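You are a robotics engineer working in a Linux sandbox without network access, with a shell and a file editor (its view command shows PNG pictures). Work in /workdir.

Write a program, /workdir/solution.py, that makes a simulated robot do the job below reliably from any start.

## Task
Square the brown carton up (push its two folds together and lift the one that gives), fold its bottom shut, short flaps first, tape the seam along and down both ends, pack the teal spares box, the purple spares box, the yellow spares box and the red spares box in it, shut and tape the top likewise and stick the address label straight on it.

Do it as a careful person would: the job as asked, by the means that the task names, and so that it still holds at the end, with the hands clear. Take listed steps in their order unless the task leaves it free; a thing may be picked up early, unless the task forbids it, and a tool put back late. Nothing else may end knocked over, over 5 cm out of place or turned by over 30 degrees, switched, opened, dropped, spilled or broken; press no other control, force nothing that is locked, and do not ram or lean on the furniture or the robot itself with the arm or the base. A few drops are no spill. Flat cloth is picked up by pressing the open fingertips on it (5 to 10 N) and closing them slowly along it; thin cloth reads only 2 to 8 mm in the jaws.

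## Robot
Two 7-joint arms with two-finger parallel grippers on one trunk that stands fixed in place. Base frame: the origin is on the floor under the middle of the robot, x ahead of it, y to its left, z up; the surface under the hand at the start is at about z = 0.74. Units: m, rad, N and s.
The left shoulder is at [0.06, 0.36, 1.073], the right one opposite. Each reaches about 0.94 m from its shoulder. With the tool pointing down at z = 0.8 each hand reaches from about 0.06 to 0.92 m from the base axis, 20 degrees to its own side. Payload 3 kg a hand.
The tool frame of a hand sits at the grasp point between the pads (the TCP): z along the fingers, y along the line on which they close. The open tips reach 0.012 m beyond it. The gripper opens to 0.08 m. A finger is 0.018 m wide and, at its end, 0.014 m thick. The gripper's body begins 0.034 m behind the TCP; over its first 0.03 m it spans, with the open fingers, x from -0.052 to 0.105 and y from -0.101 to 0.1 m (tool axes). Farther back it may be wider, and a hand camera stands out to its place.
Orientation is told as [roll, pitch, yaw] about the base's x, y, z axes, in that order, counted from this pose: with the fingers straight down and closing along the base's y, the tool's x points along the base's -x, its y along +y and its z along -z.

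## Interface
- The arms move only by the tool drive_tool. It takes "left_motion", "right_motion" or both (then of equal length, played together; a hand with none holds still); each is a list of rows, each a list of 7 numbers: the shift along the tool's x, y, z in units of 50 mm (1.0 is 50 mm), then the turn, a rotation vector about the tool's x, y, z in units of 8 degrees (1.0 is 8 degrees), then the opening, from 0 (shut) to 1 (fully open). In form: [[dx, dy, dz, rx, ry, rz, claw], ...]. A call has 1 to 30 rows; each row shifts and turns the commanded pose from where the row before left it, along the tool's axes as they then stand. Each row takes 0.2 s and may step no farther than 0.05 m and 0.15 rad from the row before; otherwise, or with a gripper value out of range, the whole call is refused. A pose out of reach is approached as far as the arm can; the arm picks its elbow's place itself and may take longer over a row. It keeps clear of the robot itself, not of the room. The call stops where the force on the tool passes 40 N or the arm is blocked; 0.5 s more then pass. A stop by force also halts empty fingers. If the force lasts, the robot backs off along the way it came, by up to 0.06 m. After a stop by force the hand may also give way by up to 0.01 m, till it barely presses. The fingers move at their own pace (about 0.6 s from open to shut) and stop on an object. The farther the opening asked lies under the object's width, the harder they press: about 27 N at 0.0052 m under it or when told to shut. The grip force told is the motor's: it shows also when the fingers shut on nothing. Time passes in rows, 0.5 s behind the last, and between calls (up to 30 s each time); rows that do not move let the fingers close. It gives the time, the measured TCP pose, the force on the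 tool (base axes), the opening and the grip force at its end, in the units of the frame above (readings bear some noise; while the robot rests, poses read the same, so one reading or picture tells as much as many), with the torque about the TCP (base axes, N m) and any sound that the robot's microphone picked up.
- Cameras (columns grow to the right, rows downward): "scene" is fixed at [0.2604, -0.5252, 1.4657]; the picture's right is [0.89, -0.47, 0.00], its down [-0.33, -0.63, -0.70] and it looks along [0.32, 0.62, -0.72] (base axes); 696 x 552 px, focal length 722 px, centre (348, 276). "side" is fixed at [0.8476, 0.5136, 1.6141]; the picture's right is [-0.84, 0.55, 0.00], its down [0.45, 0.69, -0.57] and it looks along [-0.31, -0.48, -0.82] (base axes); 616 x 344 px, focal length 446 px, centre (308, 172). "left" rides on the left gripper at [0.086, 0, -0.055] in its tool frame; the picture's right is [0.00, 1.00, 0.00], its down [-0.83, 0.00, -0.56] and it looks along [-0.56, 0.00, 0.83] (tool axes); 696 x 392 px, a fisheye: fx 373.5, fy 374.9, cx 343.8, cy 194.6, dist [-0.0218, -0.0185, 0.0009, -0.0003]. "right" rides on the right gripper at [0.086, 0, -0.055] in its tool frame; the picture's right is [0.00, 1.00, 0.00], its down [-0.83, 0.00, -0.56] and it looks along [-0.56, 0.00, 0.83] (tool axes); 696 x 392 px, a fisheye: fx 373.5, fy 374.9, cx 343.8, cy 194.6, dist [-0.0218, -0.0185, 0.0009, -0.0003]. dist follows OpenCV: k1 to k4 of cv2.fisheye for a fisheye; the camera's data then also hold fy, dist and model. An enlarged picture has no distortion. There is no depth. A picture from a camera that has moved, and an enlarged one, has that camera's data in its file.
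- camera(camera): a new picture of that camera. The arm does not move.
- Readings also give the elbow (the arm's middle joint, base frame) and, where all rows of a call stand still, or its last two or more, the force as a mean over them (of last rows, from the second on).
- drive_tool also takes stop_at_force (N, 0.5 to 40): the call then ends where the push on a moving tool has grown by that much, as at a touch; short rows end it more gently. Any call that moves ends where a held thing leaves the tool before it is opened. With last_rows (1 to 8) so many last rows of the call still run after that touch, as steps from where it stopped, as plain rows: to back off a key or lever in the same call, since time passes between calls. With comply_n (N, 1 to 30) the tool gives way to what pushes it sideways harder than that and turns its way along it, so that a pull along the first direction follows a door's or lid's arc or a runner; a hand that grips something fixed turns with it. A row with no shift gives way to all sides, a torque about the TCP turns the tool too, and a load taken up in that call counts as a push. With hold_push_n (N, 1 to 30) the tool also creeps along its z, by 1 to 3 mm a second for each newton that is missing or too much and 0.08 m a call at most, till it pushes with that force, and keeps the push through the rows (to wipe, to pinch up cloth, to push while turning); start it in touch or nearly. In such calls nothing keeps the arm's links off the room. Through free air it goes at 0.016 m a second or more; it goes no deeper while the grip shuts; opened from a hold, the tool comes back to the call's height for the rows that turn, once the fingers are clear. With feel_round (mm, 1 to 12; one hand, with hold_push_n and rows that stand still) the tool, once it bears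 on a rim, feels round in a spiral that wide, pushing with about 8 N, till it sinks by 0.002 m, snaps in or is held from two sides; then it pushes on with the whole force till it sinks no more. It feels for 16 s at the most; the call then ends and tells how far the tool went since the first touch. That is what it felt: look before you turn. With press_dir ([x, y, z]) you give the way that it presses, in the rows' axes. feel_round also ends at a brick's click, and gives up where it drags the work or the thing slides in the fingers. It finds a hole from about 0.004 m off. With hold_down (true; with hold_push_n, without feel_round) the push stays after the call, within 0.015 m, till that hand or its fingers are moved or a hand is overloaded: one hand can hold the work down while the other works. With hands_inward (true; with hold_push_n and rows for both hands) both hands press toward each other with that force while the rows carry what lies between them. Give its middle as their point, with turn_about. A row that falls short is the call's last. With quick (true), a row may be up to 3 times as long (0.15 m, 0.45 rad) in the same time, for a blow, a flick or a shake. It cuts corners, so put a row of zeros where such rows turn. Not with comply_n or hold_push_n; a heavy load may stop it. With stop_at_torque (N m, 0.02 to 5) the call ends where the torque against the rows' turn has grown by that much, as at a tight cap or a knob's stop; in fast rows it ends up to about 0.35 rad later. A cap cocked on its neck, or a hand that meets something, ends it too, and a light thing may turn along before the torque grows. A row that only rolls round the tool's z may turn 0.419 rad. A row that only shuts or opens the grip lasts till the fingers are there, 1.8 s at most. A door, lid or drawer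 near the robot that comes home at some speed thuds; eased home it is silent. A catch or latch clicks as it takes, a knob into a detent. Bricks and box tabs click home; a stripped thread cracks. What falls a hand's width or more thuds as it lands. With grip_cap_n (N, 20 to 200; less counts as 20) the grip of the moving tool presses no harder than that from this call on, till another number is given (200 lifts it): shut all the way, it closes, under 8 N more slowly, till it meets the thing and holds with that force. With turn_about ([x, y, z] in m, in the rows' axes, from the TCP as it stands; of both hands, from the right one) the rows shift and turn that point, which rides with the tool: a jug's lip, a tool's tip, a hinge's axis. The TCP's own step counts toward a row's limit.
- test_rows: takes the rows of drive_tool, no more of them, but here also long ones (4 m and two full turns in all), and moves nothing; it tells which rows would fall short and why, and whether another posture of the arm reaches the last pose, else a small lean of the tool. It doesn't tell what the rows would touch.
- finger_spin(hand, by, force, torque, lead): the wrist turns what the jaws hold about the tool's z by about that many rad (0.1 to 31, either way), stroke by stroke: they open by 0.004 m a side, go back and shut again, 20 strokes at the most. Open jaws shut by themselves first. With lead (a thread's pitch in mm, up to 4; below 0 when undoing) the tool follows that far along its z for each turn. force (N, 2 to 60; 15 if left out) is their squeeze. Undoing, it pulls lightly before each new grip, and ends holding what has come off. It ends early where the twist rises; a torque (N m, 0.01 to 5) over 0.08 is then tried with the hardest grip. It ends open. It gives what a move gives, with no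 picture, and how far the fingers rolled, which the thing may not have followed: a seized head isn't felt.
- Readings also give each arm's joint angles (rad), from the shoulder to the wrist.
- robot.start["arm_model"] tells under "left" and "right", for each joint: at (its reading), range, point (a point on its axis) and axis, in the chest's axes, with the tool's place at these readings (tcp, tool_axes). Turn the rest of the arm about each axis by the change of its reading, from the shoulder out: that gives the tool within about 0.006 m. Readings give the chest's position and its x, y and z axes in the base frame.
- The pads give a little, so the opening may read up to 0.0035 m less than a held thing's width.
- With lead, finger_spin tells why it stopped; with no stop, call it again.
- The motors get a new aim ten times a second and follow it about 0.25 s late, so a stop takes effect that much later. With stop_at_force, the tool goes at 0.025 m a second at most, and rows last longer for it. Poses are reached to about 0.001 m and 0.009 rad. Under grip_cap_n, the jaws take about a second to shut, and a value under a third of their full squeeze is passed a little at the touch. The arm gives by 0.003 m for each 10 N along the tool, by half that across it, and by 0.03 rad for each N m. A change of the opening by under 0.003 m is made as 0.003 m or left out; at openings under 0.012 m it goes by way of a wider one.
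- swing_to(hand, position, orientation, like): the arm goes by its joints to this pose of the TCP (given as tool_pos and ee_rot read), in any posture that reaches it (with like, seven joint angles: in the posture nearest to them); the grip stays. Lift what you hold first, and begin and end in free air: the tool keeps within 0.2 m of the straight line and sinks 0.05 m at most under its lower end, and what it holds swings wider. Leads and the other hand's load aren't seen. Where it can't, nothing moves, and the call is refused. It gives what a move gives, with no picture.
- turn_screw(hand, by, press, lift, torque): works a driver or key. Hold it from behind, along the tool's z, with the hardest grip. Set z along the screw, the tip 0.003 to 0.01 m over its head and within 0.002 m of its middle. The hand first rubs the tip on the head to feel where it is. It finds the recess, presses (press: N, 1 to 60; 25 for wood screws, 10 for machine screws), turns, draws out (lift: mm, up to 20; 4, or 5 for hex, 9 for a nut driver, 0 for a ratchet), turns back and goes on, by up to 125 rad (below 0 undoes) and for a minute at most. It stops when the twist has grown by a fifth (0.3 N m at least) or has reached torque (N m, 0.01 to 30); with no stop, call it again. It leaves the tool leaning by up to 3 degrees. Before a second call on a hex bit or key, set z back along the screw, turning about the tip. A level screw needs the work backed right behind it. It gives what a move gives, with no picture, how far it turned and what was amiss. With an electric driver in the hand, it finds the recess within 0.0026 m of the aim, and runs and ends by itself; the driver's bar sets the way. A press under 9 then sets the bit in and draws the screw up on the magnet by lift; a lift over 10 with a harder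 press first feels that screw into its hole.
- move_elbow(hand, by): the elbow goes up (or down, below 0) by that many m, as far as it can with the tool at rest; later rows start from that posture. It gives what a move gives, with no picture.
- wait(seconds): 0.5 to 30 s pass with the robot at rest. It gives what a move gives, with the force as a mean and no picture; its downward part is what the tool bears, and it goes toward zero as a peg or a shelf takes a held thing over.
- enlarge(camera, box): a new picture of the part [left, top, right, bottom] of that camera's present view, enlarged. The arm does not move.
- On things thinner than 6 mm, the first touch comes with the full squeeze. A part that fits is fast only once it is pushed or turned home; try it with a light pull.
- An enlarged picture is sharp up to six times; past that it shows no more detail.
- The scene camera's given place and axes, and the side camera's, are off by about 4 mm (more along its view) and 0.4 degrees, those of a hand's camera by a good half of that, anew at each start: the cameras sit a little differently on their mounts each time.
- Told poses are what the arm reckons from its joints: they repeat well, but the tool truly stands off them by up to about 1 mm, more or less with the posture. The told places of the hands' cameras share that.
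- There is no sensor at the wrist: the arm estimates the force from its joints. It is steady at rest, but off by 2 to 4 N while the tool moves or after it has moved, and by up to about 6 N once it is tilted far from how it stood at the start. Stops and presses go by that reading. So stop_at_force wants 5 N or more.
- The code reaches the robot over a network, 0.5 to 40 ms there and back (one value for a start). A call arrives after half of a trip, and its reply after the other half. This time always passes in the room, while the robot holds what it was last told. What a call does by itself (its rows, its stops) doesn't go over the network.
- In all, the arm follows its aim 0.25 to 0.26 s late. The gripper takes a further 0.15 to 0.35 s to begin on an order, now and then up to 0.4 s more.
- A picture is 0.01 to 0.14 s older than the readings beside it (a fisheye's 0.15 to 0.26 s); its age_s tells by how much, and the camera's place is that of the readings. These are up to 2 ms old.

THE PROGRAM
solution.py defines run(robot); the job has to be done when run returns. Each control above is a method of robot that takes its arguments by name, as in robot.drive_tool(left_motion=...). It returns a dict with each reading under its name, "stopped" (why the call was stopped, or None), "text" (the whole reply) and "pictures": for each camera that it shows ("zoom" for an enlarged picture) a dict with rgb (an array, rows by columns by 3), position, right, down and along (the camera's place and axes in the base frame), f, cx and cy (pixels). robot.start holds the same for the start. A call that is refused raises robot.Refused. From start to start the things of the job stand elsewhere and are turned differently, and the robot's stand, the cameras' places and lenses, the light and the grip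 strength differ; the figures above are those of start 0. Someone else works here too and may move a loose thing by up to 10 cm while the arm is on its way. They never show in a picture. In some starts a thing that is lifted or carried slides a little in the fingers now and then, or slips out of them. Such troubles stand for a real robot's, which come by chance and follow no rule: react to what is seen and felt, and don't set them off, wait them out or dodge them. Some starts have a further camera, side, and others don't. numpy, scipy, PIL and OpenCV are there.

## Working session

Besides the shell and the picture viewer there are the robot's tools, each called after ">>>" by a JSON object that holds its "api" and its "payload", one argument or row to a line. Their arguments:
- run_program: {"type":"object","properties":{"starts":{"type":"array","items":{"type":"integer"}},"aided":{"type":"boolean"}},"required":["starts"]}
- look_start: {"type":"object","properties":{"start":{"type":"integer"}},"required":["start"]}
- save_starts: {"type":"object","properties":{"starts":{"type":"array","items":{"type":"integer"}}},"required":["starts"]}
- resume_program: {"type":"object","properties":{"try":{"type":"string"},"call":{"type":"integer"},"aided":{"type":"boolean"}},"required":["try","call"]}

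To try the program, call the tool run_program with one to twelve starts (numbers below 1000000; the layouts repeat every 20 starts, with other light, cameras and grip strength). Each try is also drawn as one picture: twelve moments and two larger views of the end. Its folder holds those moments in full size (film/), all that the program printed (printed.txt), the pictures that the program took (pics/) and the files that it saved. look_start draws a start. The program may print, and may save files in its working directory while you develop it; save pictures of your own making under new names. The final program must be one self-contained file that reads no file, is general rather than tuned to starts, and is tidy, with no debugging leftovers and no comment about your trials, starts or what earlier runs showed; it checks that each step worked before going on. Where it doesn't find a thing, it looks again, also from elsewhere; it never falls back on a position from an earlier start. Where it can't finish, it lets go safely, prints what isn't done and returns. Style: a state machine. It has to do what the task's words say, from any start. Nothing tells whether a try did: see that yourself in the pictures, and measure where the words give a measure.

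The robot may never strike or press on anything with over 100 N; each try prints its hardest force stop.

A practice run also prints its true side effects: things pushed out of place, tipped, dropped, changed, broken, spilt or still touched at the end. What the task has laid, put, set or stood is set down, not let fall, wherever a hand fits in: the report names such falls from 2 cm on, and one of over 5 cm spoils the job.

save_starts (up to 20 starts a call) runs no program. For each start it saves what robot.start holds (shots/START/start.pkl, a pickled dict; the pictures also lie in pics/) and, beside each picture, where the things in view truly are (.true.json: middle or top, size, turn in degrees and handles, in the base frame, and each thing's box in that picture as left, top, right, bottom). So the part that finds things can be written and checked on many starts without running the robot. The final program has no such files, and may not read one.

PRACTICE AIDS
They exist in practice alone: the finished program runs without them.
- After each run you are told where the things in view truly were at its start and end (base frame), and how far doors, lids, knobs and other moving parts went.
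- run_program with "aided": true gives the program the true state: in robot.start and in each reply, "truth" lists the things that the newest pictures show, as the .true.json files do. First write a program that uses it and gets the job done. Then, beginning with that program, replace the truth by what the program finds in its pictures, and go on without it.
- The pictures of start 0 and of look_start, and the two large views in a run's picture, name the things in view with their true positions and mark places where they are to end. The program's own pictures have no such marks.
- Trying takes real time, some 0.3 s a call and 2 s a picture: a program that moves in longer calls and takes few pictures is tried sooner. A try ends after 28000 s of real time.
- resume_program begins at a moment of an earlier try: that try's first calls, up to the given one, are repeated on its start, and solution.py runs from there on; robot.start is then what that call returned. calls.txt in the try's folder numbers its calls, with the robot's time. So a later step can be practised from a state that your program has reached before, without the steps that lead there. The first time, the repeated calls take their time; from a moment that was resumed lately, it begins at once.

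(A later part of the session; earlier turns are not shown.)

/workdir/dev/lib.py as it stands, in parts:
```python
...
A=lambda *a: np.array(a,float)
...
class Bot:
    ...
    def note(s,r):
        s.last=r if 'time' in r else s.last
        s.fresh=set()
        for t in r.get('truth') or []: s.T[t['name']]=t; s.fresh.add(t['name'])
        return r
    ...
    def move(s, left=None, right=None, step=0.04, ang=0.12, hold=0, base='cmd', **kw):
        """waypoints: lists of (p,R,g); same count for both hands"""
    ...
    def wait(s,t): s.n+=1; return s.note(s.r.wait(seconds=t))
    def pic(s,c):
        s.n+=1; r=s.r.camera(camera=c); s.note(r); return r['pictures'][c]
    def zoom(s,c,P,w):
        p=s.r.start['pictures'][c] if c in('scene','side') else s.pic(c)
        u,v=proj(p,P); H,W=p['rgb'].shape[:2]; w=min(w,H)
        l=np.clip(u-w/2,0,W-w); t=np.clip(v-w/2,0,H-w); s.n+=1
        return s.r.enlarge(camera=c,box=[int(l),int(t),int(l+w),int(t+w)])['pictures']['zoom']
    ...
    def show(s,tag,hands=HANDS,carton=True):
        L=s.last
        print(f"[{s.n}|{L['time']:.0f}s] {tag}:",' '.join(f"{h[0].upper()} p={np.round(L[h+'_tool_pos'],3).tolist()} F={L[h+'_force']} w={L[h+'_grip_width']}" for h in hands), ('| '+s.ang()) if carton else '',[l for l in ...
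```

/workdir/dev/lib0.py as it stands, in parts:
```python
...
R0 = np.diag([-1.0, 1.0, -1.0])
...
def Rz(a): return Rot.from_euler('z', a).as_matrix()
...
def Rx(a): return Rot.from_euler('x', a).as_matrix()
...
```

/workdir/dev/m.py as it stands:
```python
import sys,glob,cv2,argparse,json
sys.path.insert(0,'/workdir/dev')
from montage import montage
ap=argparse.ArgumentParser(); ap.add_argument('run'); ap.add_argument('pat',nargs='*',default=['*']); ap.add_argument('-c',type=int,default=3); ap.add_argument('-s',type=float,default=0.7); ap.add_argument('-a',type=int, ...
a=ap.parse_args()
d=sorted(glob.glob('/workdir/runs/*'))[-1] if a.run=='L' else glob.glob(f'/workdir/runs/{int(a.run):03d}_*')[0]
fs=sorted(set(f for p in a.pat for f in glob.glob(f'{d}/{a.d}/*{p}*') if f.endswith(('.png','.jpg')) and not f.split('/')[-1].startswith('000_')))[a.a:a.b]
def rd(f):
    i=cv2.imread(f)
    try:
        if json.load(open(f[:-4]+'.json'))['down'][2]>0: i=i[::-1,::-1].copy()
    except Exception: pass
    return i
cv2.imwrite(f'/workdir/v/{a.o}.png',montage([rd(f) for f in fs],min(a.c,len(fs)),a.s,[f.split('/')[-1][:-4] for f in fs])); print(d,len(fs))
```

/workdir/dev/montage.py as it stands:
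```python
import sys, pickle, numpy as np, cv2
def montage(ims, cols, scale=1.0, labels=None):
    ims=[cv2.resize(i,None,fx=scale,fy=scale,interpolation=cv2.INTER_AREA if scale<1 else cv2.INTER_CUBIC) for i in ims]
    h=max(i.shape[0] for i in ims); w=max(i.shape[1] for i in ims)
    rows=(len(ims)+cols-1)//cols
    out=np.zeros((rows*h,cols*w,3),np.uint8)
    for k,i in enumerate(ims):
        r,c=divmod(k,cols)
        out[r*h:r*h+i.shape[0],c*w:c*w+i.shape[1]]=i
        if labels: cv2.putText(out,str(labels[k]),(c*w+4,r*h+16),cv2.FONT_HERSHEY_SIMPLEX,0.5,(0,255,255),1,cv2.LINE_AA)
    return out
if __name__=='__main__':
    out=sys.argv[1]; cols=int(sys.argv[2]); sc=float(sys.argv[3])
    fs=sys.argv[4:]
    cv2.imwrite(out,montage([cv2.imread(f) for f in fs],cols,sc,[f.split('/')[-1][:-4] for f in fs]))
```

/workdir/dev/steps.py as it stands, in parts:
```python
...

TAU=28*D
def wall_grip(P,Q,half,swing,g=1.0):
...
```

>>> {"api": "resume_program", "payload": {
  "try": "021_start19",
  "call": 12,
  "aided": true
}}

```text
start 19: the program ran to its end; ended at 113 s after 23 calls; force stops 0; side effects: none; picture: runs/029_start19/film.png
truly, at the start (base frame, m): brown carton middle [0.573, -0.035, 0.742], turned -90.0 degrees; teal spares box middle [0.604, 0.352, 0.76], turned 169.0 degrees; brown carton inside top [0.528, -0.035, 0.823], turned -90.0 degrees; purple spares box middle [0.569, 0.201, 0.761], turned 141.0 degrees; yellow spares box middle [0.436, 0.169, 0.756], turned 78.0 degrees; red spares box middle [0.763, 0.076, 0.752], turned 166.0 degrees; address label middle [0.73, 0.215, 0.815], turned -90.0 degrees; brown carton back wall middle [0.573, -0.195, 0.751], turned to 178.0 degrees (shut 90.0, open 0.0);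 brown carton back top flap middle [0.664, -0.195, 0.751], turned to 0.0 degrees (shut 90.0, open 0.0); brown carton back bottom flap middle [0.482, -0.195, 0.751], turned to 0.0 degrees (shut 90.0, open 0.0); brown carton front top flap middle [0.664, -0.035, 0.742], turned to 0.0 degrees (shut 90.0, open 0.0); brown carton left wall middle [0.573, -0.005, 0.748], turned to 2.0 degrees (shut 90.0, open 0.0); brown carton left top flap middle [0.66, -0.005, 0.748], turned to 0.0 degrees (shut 90.0, open 0.0); red tape gun middle [0.604, -0.441, 0.769], turned 10.0 degrees; brown carton front bottom flap middle [0.482, -0.035, 0.742], turned to 0.0 degrees (shut 90.0, open 0.0); brown carton left bottom flap middle [0.486, -0.005, 0.748], turned to 0.0 degrees (shut 90.0, open 0.0)
truly, at the end (base frame, m): brown carton middle [0.519, 0.002, 0.871], turned -180.0 degrees; teal spares box middle [0.604, 0.352, 0.76], turned 169.0 degrees; brown carton inside top [0.519, -0.08, 0.916], turned -180.0 degrees; purple spares box middle [0.569, 0.201, 0.761], turned 141.0 degrees; yellow spares box middle [0.436, 0.169, 0.756], turned 78.0 degrees; red spares box middle [0.763, 0.076, 0.752], turned 166.0 degrees; address label middle [0.73, 0.215, 0.815], turned -90.0 degrees; brown carton back wall middle [0.518, -0.162, 0.871], turned to 90.6 degrees (shut 90.0, open 0.0); brown carton front top flap middle [0.519, 0.002, 0.78], turned to -0.0 degrees (shut 90.0, open 0.0); brown carton back top flap middle [0.518, -0.162, 0.78], turned to 0.0 degrees (shut 90.0, open 0.0); brown carton back bottom flap middle [0.518, -0.162, 0.963], turned to 0.0 degrees (shut 90.0, open 0.0); brown carton front bottom flap middle [0.519, 0.002, 0.963], turned to 0.0 degrees (shut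 90.0, open 0.0); brown carton left wall middle [0.631, -0.08, 0.871], turned to 89.4 degrees (shut 90.0, open 0.0); brown carton right wall middle [0.407, -0.081, 0.871], turned to 89.4 degrees (shut 90.0, open 0.0); brown carton left top flap middle [0.631, -0.08, 0.784], turned to 0.0 degrees (shut 90.0, open 0.0); brown carton left bottom flap middle [0.631, -0.08, 0.959], turned to 0.0 degrees (shut 90.0, open 0.0)
truly, parts that move: brown carton back wall turns from 90 (shut) to 0 (open) degrees: 178 at the start, 89.5 to 178 on the way, 90.6 at the end; brown carton back top flap turns from 90 (shut) to 0 (open) degrees: 0 at the start, 0 to 0 on the way, 0 at the end; brown carton back bottom flap turns from 90 (shut) to 0 (open) degrees: 0 at the start, 0 to 0 on the way, 0 at the end; brown carton front top flap turns from 90 (shut) to 0 (open) degrees: 0 at the start, -0.1 to 0 on the way, -0 at the end; brown carton left wall turns from 90 (shut) to 0 (open) degrees: 2 at the start, 2 to 90.5 on the way, 89.4 at the end; brown carton left top flap turns from 90 (shut) to 0 (open) degrees: 0 at the start, 0 to 0 on the way, 0 at the end; brown carton front bottom flap turns from 90 (shut) to 0 (open) degrees: 0 at the start, 0 to 0 on the way, 0 at the end; brown carton left bottom flap turns from 90 (shut) to 0 (open) degrees: 0 at the start, 0 to 0 on the way, 0 at the end
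```

```bash
cd /workdir; dev/L | cut -c1-250; python3 dev/m.py L scene -c 3 -s 0.6
```

```text
== /workdir/runs/029_start19
24 up [ 1.   5.7 -0.1] [ 1.5 -7.3 -0.7] [ 0.5763 -0.0133  0.8771] [ 0.5759 -0.2095  0.8769] [0.574, -0.029, 0.867] 90.5
20 up [ 0.7  5.8 -0.5] [ 1.7 -8.9  0.1] [ 0.577  -0.0131  0.8761] [ 0.5762 -0.2086  0.8766] [0.575, -0.029, 0.867] 90.0
17 up [1.6 5.9 1.4] [ 2.5 -7.4  0.3] [ 0.5782 -0.0136  0.8754] [ 0.5768 -0.2089  0.876 ] [0.574, -0.029, 0.867] 89.6
[16|102s] near: L p=[0.578, -0.012, 0.86] F=[0.8, -2.5, 3.4] w=0.08 R p=[0.578, -0.211, 0.86] F=[2.1, 0.7, 1.1] w=0.08 | rw=88.9 lw=88.9 bw=91.1 lb=0 rb? fb=0 bb=0 lt=0 rt=0.8 ft=0 bt=0 C=[0.572, -0.028, 0.853] yaw -90.0 tilt 89 
[17|104s] squeezed: L p=[0.579, -0.015, 0.86] F=[0.1, 7.0, 4.4] w=0.08 R p=[0.578, -0.208, 0.86] F=[1.3, -8.3, 1.8] w=0.08 | rw=89.8 lw=89.8 bw=90.2 lb=0 rb? fb=0 bb=0 lt=0 rt=0.8 ft=0 bt=0 C=[0.573, -0.029, 0.853] yaw -90.0 tilt 90 
[19|109s] turned: L p=[0.526, 0.016, 0.871] F=[0.7, 7.2, 3.0] w=0.08 R p=[0.525, -0.178, 0.872] F=[1.9, -8.4, 0.0] w=0.08 | rw=89.1 lw=89.1 bw=90.9 lb=0 rb? fb=0 bb=0 lt=0 rt? ft=0 bt=0 C=[0.52, 0.001, 0.877] yaw -180.0 tilt 90 
[21|111s] down: L p=[0.526, 0.016, 0.867] F=[0.6, 7.7, 6.5] w=0.08 R p=[0.525, -0.177, 0.867] F=[1.0, -9.3, 3.2] w=0.08 | rw=89.4 lw=89.4 bw=90.6 lb=0 rb? fb=0 bb=0 lt=0 rt? ft=-0.1 bt=0 C=[0.52, 0.002, 0.871] yaw -180.0 tilt 90 
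[22|113s] off: L p=[0.524, 0.045, 0.866] F=[-0.2, -3.5, 2.6] w=0.08 R p=[0.524, -0.206, 0.866] F=[2.5, 1.5, 1.2] w=0.08 | rw=89.4 lw=89.4 bw=90.6 lb=0 rb? fb=0 bb=0 lt=0 rt? ft=-0 bt=0 C=[0.519, 0.002, 0.871] yaw -180.0 tilt 90 
/workdir/runs/029_start19 4
```

View /workdir/v/m.png

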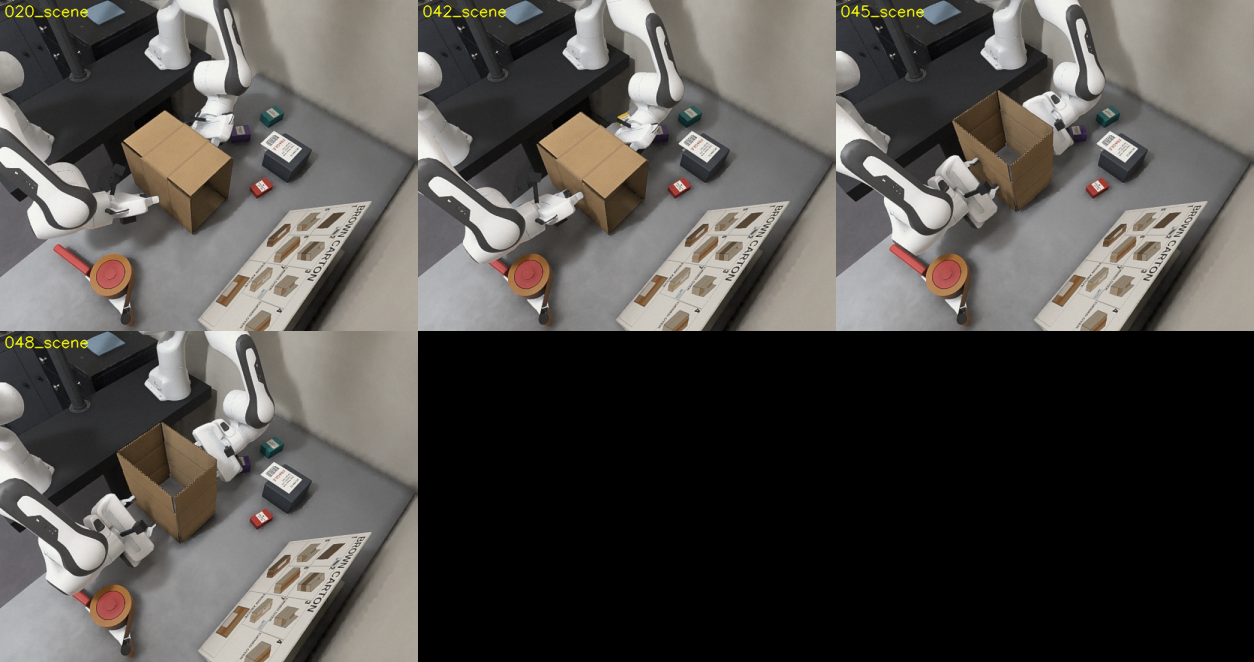

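```bash
cd /workdir; sed -i 's/^TAU=28\*D/TAU=18*D/' dev/steps.py; cat >> dev/steps.py <<'E'

def lean_R(Q,s,lean): return Q@Rx(-s*lean*D)@Rz(s*90*D)@R0
def flap_pose(H,out,th,r,R,side,gap=0.0,g=0.0):
    """fingertip on a flap hinged at H, folded inward by th (deg); side +1: on its outer face"""
    th=th*D; Z=A(0,0,1); u=Z*np.cos(th)-out*np.sin(th); m=side*(out*np.cos(th)+Z*np.sin(th))
    h=0.009*abs(m@R[:,0])+(0.014+0.04*g)*abs(m@R[:,1])
    return (H+r*u+(0.00175+h+gap)*m-0.012*R[:,2],R,g)
def both(b,f,seq,**kw):
    L=[f(1,*a) for a in seq]; Rr=[f(-1,*a) for a in seq]; return b.move(left=L,right=Rr,**kw)
def up(b,dz,dy=0.0,**kw): b.move(left=(b.cmd['left'][0]+A(0,dy,dz),),right=(b.cmd['right'][0]+A(0,-dy,dz),),**kw)
def spread_long(b,C,Q,to=-100,dwell=3):
    """C: middle of the carton at the height of the long flaps' hinges"""
    f=lambda s,th,r,gap: flap_pose(C+Q@A(s*0.02,s*0.082,0),Q@A(0,s,0),th,r,lean_R(Q,s,35),-1,gap)
    g=lambda s,th,r,gap,dz: (f(s,th,r,gap)[0]+A(0,0,dz),)+f(s,th,r,gap)[1:]
    both(b,g,[(0,0.06,0.012,0.06)]); both(b,f,[(0,0.062,0.02)]+[(t,0.055,0) for t in np.linspace(-10,to,10)],step=0.015,hold=2); b.show('spread')
    b.wait(dwell); both(b,f,[(t,0.06,0.004) for t in np.linspace(to,-30,4)],step=0.02); up(b,0.05,hold=2); b.show('spread, free')
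def fold_short(b,C,Q,to=130,dwell=20):
    f=lambda s,th,r,gap: flap_pose(C+Q@A(s*0.112,s*0.035,-0.004),Q@A(s,0,0),th,r,lean_R(Q,s,10),1,gap)
    g=lambda s,th,r,gap,dz: (f(s,th,r,gap)[0]+A(0,0,dz),)+f(s,th,r,gap)[1:]
    both(b,g,[(0,0.06,0.015,0.05),(0,0.06,0.015,0)]); b.pic('scene')
    both(b,f,[(t,np.interp(t,[0,90,130],[0.06,0.058,0.055]),0) for t in np.linspace(0,to,14)],step=0.012,hold=2); b.show('short in'); b.pic('scene')
    b.wait(dwell); b.show('dwell'); up(b,0.06,step=0.01,hold=2); b.show('short free'); b.wait(10); b.show('10 s')
E
cat > dev/exp.py <<'E'
from steps import *
def main(b):
    C=A(0.5185,-0.080,0.9215); Q=np.eye(3)
    up(b,0.17,0.02)
    spread_long(b,C,Q); b.pic('scene')
    fold_short(b,C,Q); b.pic('scene')
E
python3 - <<'E'
s=open('/workdir/dev/lib.py').read()
s=s.replace("""f"{h[0].upper()} p={np.round(L[h+'_tool_pos'],3).tolist()} F={L[h+'_force']} w={L[h+'_grip_width']}\"""","""f"{h[0].upper()} {np.round(L[h+'_tool_pos'],3).tolist()} F={L[h+'_force']}".replace(', ',' ')""")
s=s.replace("p=s.r.start['pictures'][c] if c in('scene','side') else s.pic(c)","p=s.pics[c] if c in('scene','side') and c in s.pics else s.pic(c)")
s=s.replace("s.note(r); return r['pictures'][c]","s.note(r); s.pics[c]=r['pictures'][c]; return s.pics[c]").replace("s.T={}","s.T={}; s.pics=dict(robot.start.get('pictures') or {})")
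open('/workdir/dev/lib.py','w').write(s)
E
```

```text
(no output)
```

>>> {"api": "resume_program", "payload": {
  "try": "029_start19",
  "call": 35,
  "aided": true
}}

```text
start 19: the program ran to its end; ended at 133 s after 11 calls; force stops 1, the hardest at 47 N; side effects: spares left bottom is still touched; spares right bottom is still touched; picture: runs/030_start19/film.png
truly, at the start (base frame, m): brown carton middle [0.573, -0.035, 0.742], turned -90.0 degrees; teal spares box middle [0.604, 0.352, 0.76], turned 169.0 degrees; brown carton inside top [0.528, -0.035, 0.823], turned -90.0 degrees; purple spares box middle [0.569, 0.201, 0.761], turned 141.0 degrees; yellow spares box middle [0.436, 0.169, 0.756], turned 78.0 degrees; red spares box middle [0.763, 0.076, 0.752], turned 166.0 degrees; address label middle [0.73, 0.215, 0.815], turned -90.0 degrees; brown carton back wall middle [0.573, -0.195, 0.751], turned to 178.0 degrees (shut 90.0, open 0.0); brown carton back top flap middle [0.664, -0.195, 0.751], turned to 0.0 degrees (shut 90.0, open 0.0); brown carton back bottom flap middle [0.482, -0.195, 0.751], turned to 0.0 degrees (shut 90.0, open 0.0); brown carton front top flap middle [0.664, -0.035, 0.742], turned to 0.0 degrees (shut 90.0, open 0.0); brown carton left wall middle [0.573, -0.005, 0.748], turned to 2.0 degrees (shut 90.0, open 0.0); brown carton left top flap middle [0.66, -0.005, 0.748], turned to 0.0 degrees (shut 90.0, open 0.0); red tape gun middle [0.604, -0.441, 0.769], turned 10.0 degrees; brown carton front bottom flap middle [0.482, -0.035, 0.742], turned to 0.0 degrees (shut 90.0, open 0.0); brown carton left bottom flap middle [0.486, -0.005, 0.748], turned to 0.0 degrees (shut 90.0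, open 0.0)
truly, at the end (base frame, m): brown carton middle [0.482, -0.007, 0.871], turned -160.0 degrees; teal spares box middle [0.604, 0.352, 0.76], turned 169.0 degrees; brown carton inside top [0.509, -0.084, 0.916], turned -160.0 degrees; purple spares box middle [0.569, 0.201, 0.761], turned 141.0 degrees; yellow spares box middle [0.436, 0.169, 0.756], turned 78.0 degrees; red spares box middle [0.763, 0.076, 0.752], turned 166.0 degrees; address label middle [0.73, 0.215, 0.815], turned -90.0 degrees; brown carton left bottom flap middle [0.596, -0.06, 0.931], turned to 72.1 degrees (shut 90.0, open 0.0); brown carton right bottom flap middle [0.452, -0.095, 0.93], turned to 72.7 degrees (shut 90.0, open 0.0); brown carton right wall middle [0.419, -0.116, 0.871], turned to 101.4 degrees (shut 90.0, open 0.0); brown carton left wall middle [0.629, -0.039, 0.871], turned to 101.4 degrees (shut 90.0, open 0.0); brown carton back bottom flap middle [0.577, -0.179, 0.945], turned to -56.1 degrees (shut 90.0, open 0.0); brown carton front bottom flap middle [0.47, 0.025, 0.944], turned to -56.7 degrees (shut 90.0, open 0.0); brown carton back wall middle [0.566, -0.148, 0.871], turned to 78.6 degrees (shut 90.0, open 0.0); brown carton right top flap middle [0.419, -0.115, 0.784], turned to 0.8 degrees (shut 90.0, open 0.0); brown carton left top flap middle [0.629, -0.04, 0.784], turned to 0.0 degrees (shut 90.0, open 0.0)
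truly, parts that move: brown carton back wall turns from 90 (shut) to 0 (open) degrees: 178 at the start, 78.4 to 178 on the way, 78.6 at the end; brown carton back top flap turns from 90 (shut) to 0 (open) degrees: 0 at the start, 0 to 0.5 on the way, 0.3 at the end; brown carton back bottom flap turns from 90 (shut) to 0 (open) degrees: 0 at the start, -99 to 0 on the way, -56.1 at the end; brown carton front top flap turns from 90 (shut) to 0 (open) degrees: 0 at the start, -0.1 to 0.6 on the way, 0.6 at the end; brown carton left wall turns from 90 (shut) to 0 (open) degrees: 2 at the start, 2 to 101.6 on the way, 101.4 at the end; brown carton left top flap turns from 90 (shut) to 0 (open) degrees: 0 at the start, 0 to 0 on the way, 0 at the end; brown carton front bottom flap turns from 90 (shut) to 0 (open) degrees: 0 at the start, -100 to 0 on the way, -56.7 at the end; brown carton left bottom flap turns from 90 (shut) to 0 (open) degrees: 0 at the start, 0 to 72.2 on the way, 72.1 at the end
```

```bash
cd /workdir; tail -3 runs/029*/calls.txt; dev/L | cut -c1-250; python3 dev/m.py L scene -c 3 -s 0.6 -a -4
```

```text
33 110.9 s drive_tool
34 112.6 s drive_tool
35 112.6 s camera
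== /workdir/runs/030_start19
[3|121s] spread: L [0.539 0.064 0.929] F=[-1.1 -4.2 6.5] R [0.498 -0.224 0.929] F=[1.7 2.8 4.4] | rw=88.1 lw=88.1 bw=91.9 lb=0 rb=0.3 fb=-99.8 bb=-98.9 lt? rt? ft=0.2 bt=0.5 C=[0.519, 0.004, 0.871] yaw -179.0 tilt 90 
[6|128s] spread, free: L [0.54 0.027 1.04] F=[-1.2 -0.5 -0.3] R [0.498 -0.186 1.041] F=[1.4 -0.2 0.0] | rw=88.2 lw=88.2 bw=91.8 lb=0 rb=0.3 fb=-56.8 bb=-56.2 lt? rt? ft=0.6 bt=0.4 C=[0.519, 0.004, 0.871] yaw -179.0 tilt 90 
STOP stopped in row 16 (right hand): the force on the tool passed its limit at 47 N (the readin
HALT
/workdir/runs/030_start19 4
```

View /workdir/v/m.png

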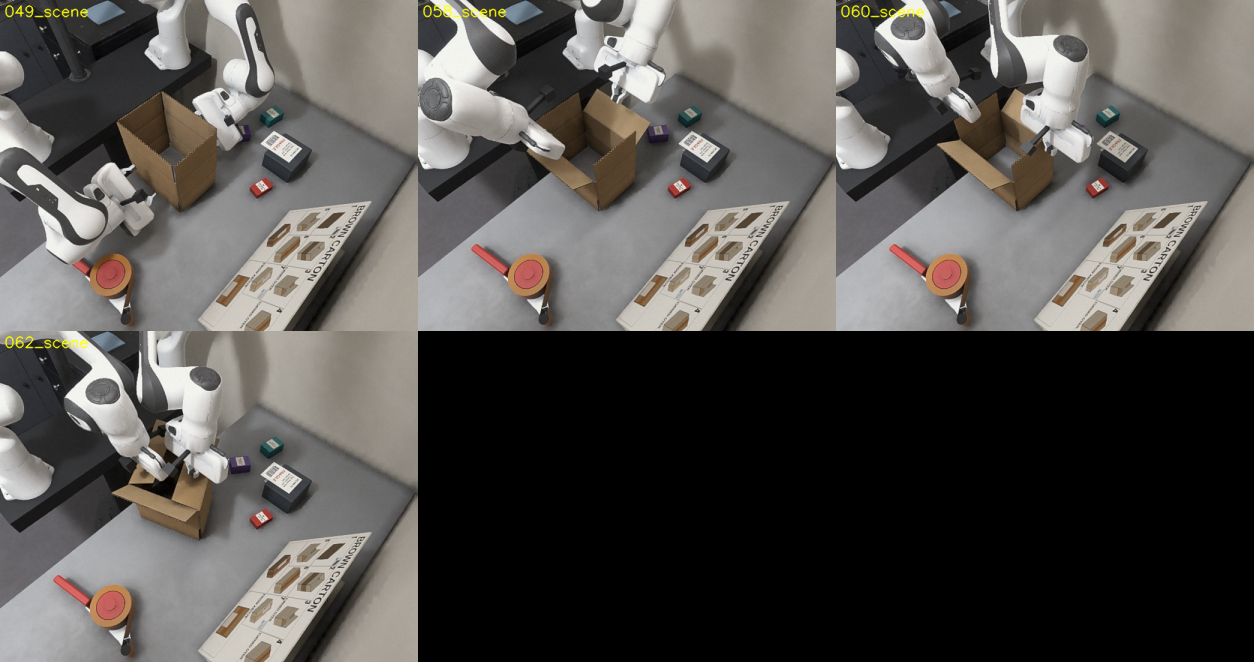

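```bash
cd /workdir; python3 - <<'E'
s=open('/workdir/dev/steps.py').read()
s=s.replace("C+Q@A(s*0.02,s*0.082,0),Q@A(0,s,0),th,r,lean_R(Q,s,35)","C+Q@A(0,s*0.082,0),Q@A(0,s,0),th,r,lean_R(Q,s,42)")
s=s.replace("C+Q@A(s*0.112,s*0.035,-0.004),Q@A(s,0,0),th,r,lean_R(Q,s,10),1,gap)","C+Q@A(s*0.112,0,-0.004),Q@A(s,0,0),th,r,Q@Ry((25 if s>0 else -10)*D)@R0,1,gap)")
s=s.replace("    both(b,g,[(0,0.06,0.015,0.05),(0,0.06,0.015,0)])","    both(b,lambda s:(C+Q@A(s*0.15,s*0.12,0.15),f(s,0,0.06,0)[1],0),[()]); both(b,g,[(0,0.06,0.015,0.05),(0,0.06,0.015,0)])")
s=s.replace("[0.06,0.058,0.055]","[0.06,0.05,0.04]")
s+='''
def fold_long(b,C,Q,dwell=20,th0=-62):
    def f(s,th,r,gap): return flap_pose(C+Q@A(0,s*0.082,0),Q@A(0,s,0),th,r,lean_R(Q,s,np.interp(th,[-60,0,90],[75,55,50])),1,gap)
    both(b,lambda s:(C+Q@A(0,s*0.2,0.12),f(s,0,0.06,0)[1],0),[()])
    both(b,lambda s:(f(s,th0,0.06,0.015)[0]+Q@A(0,s*0.05,0),f(s,th0,0.06,0)[1],0),[()]); both(b,f,[(th0,0.06,0.015)]); b.pic('scene')
    both(b,f,[(t,np.interp(t,[0,90],[0.06,0.05]),0) for t in np.linspace(th0,45,12)],step=0.012,hold=2); b.show('long 45'); b.pic('scene')
    both(b,f,[(t,np.interp(t,[0,90],[0.06,0.05]),0) for t in np.linspace(50,91,7)],step=0.012,hold=2); b.show('long in'); b.pic('scene')
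    b.wait(dwell); up(b,0.06,0.02,step=0.01,hold=2); b.show('long free'); b.wait(10); b.show('10 s')
'''
open('/workdir/dev/steps.py','w').write(s)
E
cat > dev/exp.py <<'E'
from steps import *
def main(b):
    C=A(0.5185,-0.080,0.9215); Q=np.eye(3)
    up(b,0.17,0.02)
    spread_long(b,C,Q)
    fold_short(b,C,Q); b.pic('scene')
    up(b,0.05); fold_long(b,C,Q); b.pic('scene')
E
```

```text
(no output)
```

>>> {"api": "resume_program", "payload": {
  "try": "029_start19",
  "call": 35,
  "aided": true
}}

```text
start 19: the program ran to its end; ended at 215 s after 28 calls; force stops 0; side effects: none; picture: runs/031_start19/film.png
truly, at the start (base frame, m): brown carton middle [0.573, -0.035, 0.742], turned -90.0 degrees; teal spares box middle [0.604, 0.352, 0.76], turned 169.0 degrees; brown carton inside top [0.528, -0.035, 0.823], turned -90.0 degrees; purple spares box middle [0.569, 0.201, 0.761], turned 141.0 degrees; yellow spares box middle [0.436, 0.169, 0.756], turned 78.0 degrees; red spares box middle [0.763, 0.076, 0.752], turned 166.0 degrees; address label middle [0.73, 0.215, 0.815], turned -90.0 degrees; brown carton back wall middle [0.573, -0.195, 0.751], turned to 178.0 degrees (shut 90.0, open 0.0); brown carton back top flap middle [0.664, -0.195, 0.751], turned to 0.0 degrees (shut 90.0, open 0.0); brown carton back bottom flap middle [0.482, -0.195, 0.751], turned to 0.0 degrees (shut 90.0, open 0.0); brown carton front top flap middle [0.664, -0.035, 0.742], turned to 0.0 degrees (shut 90.0, open 0.0); brown carton left wall middle [0.573, -0.005, 0.748], turned to 2.0 degrees (shut 90.0, open 0.0); brown carton left top flap middle [0.66, -0.005, 0.748], turned to 0.0 degrees (shut 90.0, open 0.0); red tape gun middle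 [0.604, -0.441, 0.769], turned 10.0 degrees; brown carton front bottom flap middle [0.482, -0.035, 0.742], turned to 0.0 degrees (shut 90.0, open 0.0); brown carton left bottom flap middle [0.486, -0.005, 0.748], turned to 0.0 degrees (shut 90.0, open 0.0)
truly, at the end (base frame, m): brown carton middle [0.519, 0.004, 0.871], turned -180.0 degrees; teal spares box middle [0.604, 0.352, 0.76], turned 169.0 degrees; brown carton inside top [0.519, -0.077, 0.916], turned -180.0 degrees; purple spares box middle [0.569, 0.201, 0.761], turned 141.0 degrees; yellow spares box middle [0.436, 0.169, 0.756], turned 78.0 degrees; red spares box middle [0.763, 0.076, 0.752], turned 166.0 degrees; address label middle [0.73, 0.215, 0.815], turned -90.0 degrees; brown carton back bottom flap middle [0.517, -0.193, 0.945], turned to -56.3 degrees (shut 90.0, open 0.0); brown carton front bottom flap middle [0.519, 0.038, 0.944], turned to -56.9 degrees (shut 90.0, open 0.0); brown carton back wall middle [0.517, -0.159, 0.871], turned to 91.0 degrees (shut 90.0, open 0.0); brown carton right bottom flap middle [0.406, -0.078, 0.959], turned to 0.3 degrees (shut 90.0, open 0.0); brown carton left bottom flap middle [0.63, -0.077, 0.959], turned to 0.0 degrees (shut 90.0, open 0.0); brown carton right wall middle [0.406, -0.078, 0.871], turned to 89.0 degrees (shut 90.0, open 0.0); brown carton left wall middle [0.63, -0.077, 0.871], turned to 89.0 degrees (shut 90.0, open 0.0); brown carton back top flap middle [0.517, -0.159, 0.78], turned to 0.3 degrees (shut 90.0, open 0.0); brown carton front top flap middle [0.519, 0.004, 0.78], turned to 0.6 degrees (shut 90.0, open 0.0)
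truly, parts that move: brown carton back wall turns from 90 (shut) to 0 (open) degrees: 178 at the start, 90.6 to 178 on the way, 91 at the end; brown carton back top flap turns from 90 (shut) to 0 (open) degrees: 0 at the start, 0 to 0.3 on the way, 0.3 at the end; brown carton back bottom flap turns from 90 (shut) to 0 (open) degrees: 0 at the start, -99.1 to 0 on the way, -56.3 at the end; brown carton front top flap turns from 90 (shut) to 0 (open) degrees: 0 at the start, 0 to 0.6 on the way, 0.6 at the end; brown carton left wall turns from 90 (shut) to 0 (open) degrees: 2 at the start, 2 to 89.4 on the way, 89 at the end; brown carton left top flap turns from 90 (shut) to 0 (open) degrees: 0 at the start, 0 to 0 on the way, 0 at the end; brown carton front bottom flap turns from 90 (shut) to 0 (open) degrees: 0 at the start, -100.3 to 0 on the way, -56.9 at the end; brown carton left bottom flap turns from 90 (shut) to 0 (open) degrees: 0 at the start, 0 to 0 on the way, 0 at the end
```

```bash
cd /workdir; dev/L | cut -c1-250; python3 dev/m.py L scene -c 3 -s 0.6 -a -6
```

```text
== /workdir/runs/031_start19
[3|120s] spread: L [0.519 0.064 0.929] F=[-1.1 -4.2 6.7] R [0.519 -0.225 0.929] F=[1.3 3.3 4.6] | rw=89 lw=89 bw=91 lb=0 rb=0.3 fb=-100.1 bb=-99.1 lt? rt? ft=0.4 bt=0.2 C=[0.519, 0.004, 0.871] yaw -180.0 tilt 90 
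[6|127s] spread, free: L [0.52 0.028 1.04] F=[-1.1 -0.8 0.5] R [0.518 -0.187 1.04] F=[2.1 0.9 -0.3] | rw=89 lw=89 bw=91 lb=0 rb=0.3 fb=-56.9 bb=-56.3 lt? rt? ft=0.6 bt=0.3 C=[0.519, 0.004, 0.871] yaw -180.0 tilt 90 
  off left 0.145 0.01 ['left hand out of reach, approached as far as the arm can: row 1 (row 1: the arm is stretched; short by 0.03 m and 0.0 rad)']
  off right 0.118 0.00 ['left hand out of reach, approached as far as the arm can: row 1 (row 1: the arm is stretched; short by 0.03 m and 0.0 rad)']
  off left 0.145 0.01 []
  off right 0.118 0.00 []
[10|136s] short in: L [0.607 0.04 0.992] F=[-1.9 -0.2 1.9] R [0.433 -0.171 0.985] F=[1.6 -0.5 0.4] | rw=89 lw=89 bw=91 lb=0 rb=0.3 fb=-56.9 bb=-56.3 lt? rt=0.8 ft? bt=0.3 C=[0.519, 0.004, 0.871] yaw -180.0 tilt 90 
[12|156s] dwell: L [0.607 0.04 0.992] F=[-2.0 -0.3 1.8] R [0.433 -0.171 0.985] F=[1.7 -0.5 0.4] | rw=89 lw=89 bw=91 lb=0 rb=0.3 fb=-56.9 bb=-56.3 lt? rt=0.8 ft? bt=0.3 C=[0.519, 0.004, 0.871] yaw -180.0 tilt 90 
  off left 0.145 0.01 []
  off right 0.118 0.00 []
[13|159s] short free: L [0.607 0.039 1.052] F=[-0.4 -0.4 1.0] R [0.432 -0.171 1.044] F=[1.8 0.0 -0.2] | rw=89 lw=89 bw=91 lb=0 rb=0.3 fb=-56.9 bb=-56.3 lt? rt=0.8 ft? bt=0.3 C=[0.519, 0.004, 0.871] yaw -180.0 tilt 90 
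[14|169s] 10 s: L [0.607 0.039 1.052] F=[-0.3 -0.4 1.0] R [0.432 -0.171 1.044] F=[1.8 0.0 -0.3] | rw=89 lw=89 bw=91 lb=0 rb=0.3 fb=-56.9 bb=-56.3 lt? rt=0.8 ft? bt=0.3 C=[0.519, 0.004, 0.871] yaw -180.0 tilt 90 
  off left 0.145 0.01 []
  off right 0.118 0.00 []
  off left 0.145 0.00 []
  off right 0.117 0.01 []
  off left 0.146 0.01 []
  off right 0.117 0.00 []
  off left 0.145 0.01 []
  off right 0.117 0.00 []
  off left 0.145 0.01 []
  off right 0.117 0.01 []
[21|180s] long 45: L [0.528 0.094 1.052] F=[0.1 -1.7 2.2] R [0.51 -0.225 1.044] F=[1.3 1.2 1.2] | rw=89 lw=89 bw=91 lb=0 rb=0.3 fb=-56.9 bb=-56.3 lt? rt? ft=0.6 bt=0.3 C=[0.519, 0.004, 0.871] yaw -180.0 tilt 90 
  off left 0.146 0.01 []
  off right 0.117 0.00 []
[23|182s] long in: L [0.527 0.081 1.019] F=[0.0 -2.4 1.8] R [0.51 -0.211 1.012] F=[1.5 1.2 -0.2] | rw=89 lw=89 bw=91 lb=0 rb=0.3 fb=-56.9 bb=-56.3 lt? rt? ft=0.6 bt=0.3 C=[0.519, 0.004, 0.871] yaw -180.0 tilt 90 
  off left 0.146 0.01 []
  off right 0.118 0.00 []
[26|205s] long free: L [0.527 0.101 1.08] F=[-0.3 -1.5 0.0] R [0.511 -0.232 1.072] F=[1.9 -0.6 1.5] | rw=89 lw=89 bw=91 lb=0 rb=0.3 fb=-56.9 bb=-56.3 lt? rt? ft=0.6 bt=0.3 C=[0.519, 0.004, 0.871] yaw -180.0 tilt 90 
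[27|215s] 10 s: L [0.527 0.101 1.08] F=[-0.3 -1.4 0.0] R [0.511 -0.232 1.072] F=[1.9 -0.6 1.5] | rw=89 lw=89 bw=91 lb=0 rb=0.3 fb=-56.9 bb=-56.3 lt? rt? ft=0.6 bt=0.3 C=[0.519, 0.004, 0.871] yaw -180.0 tilt 90 
/workdir/runs/031_start19 6
```

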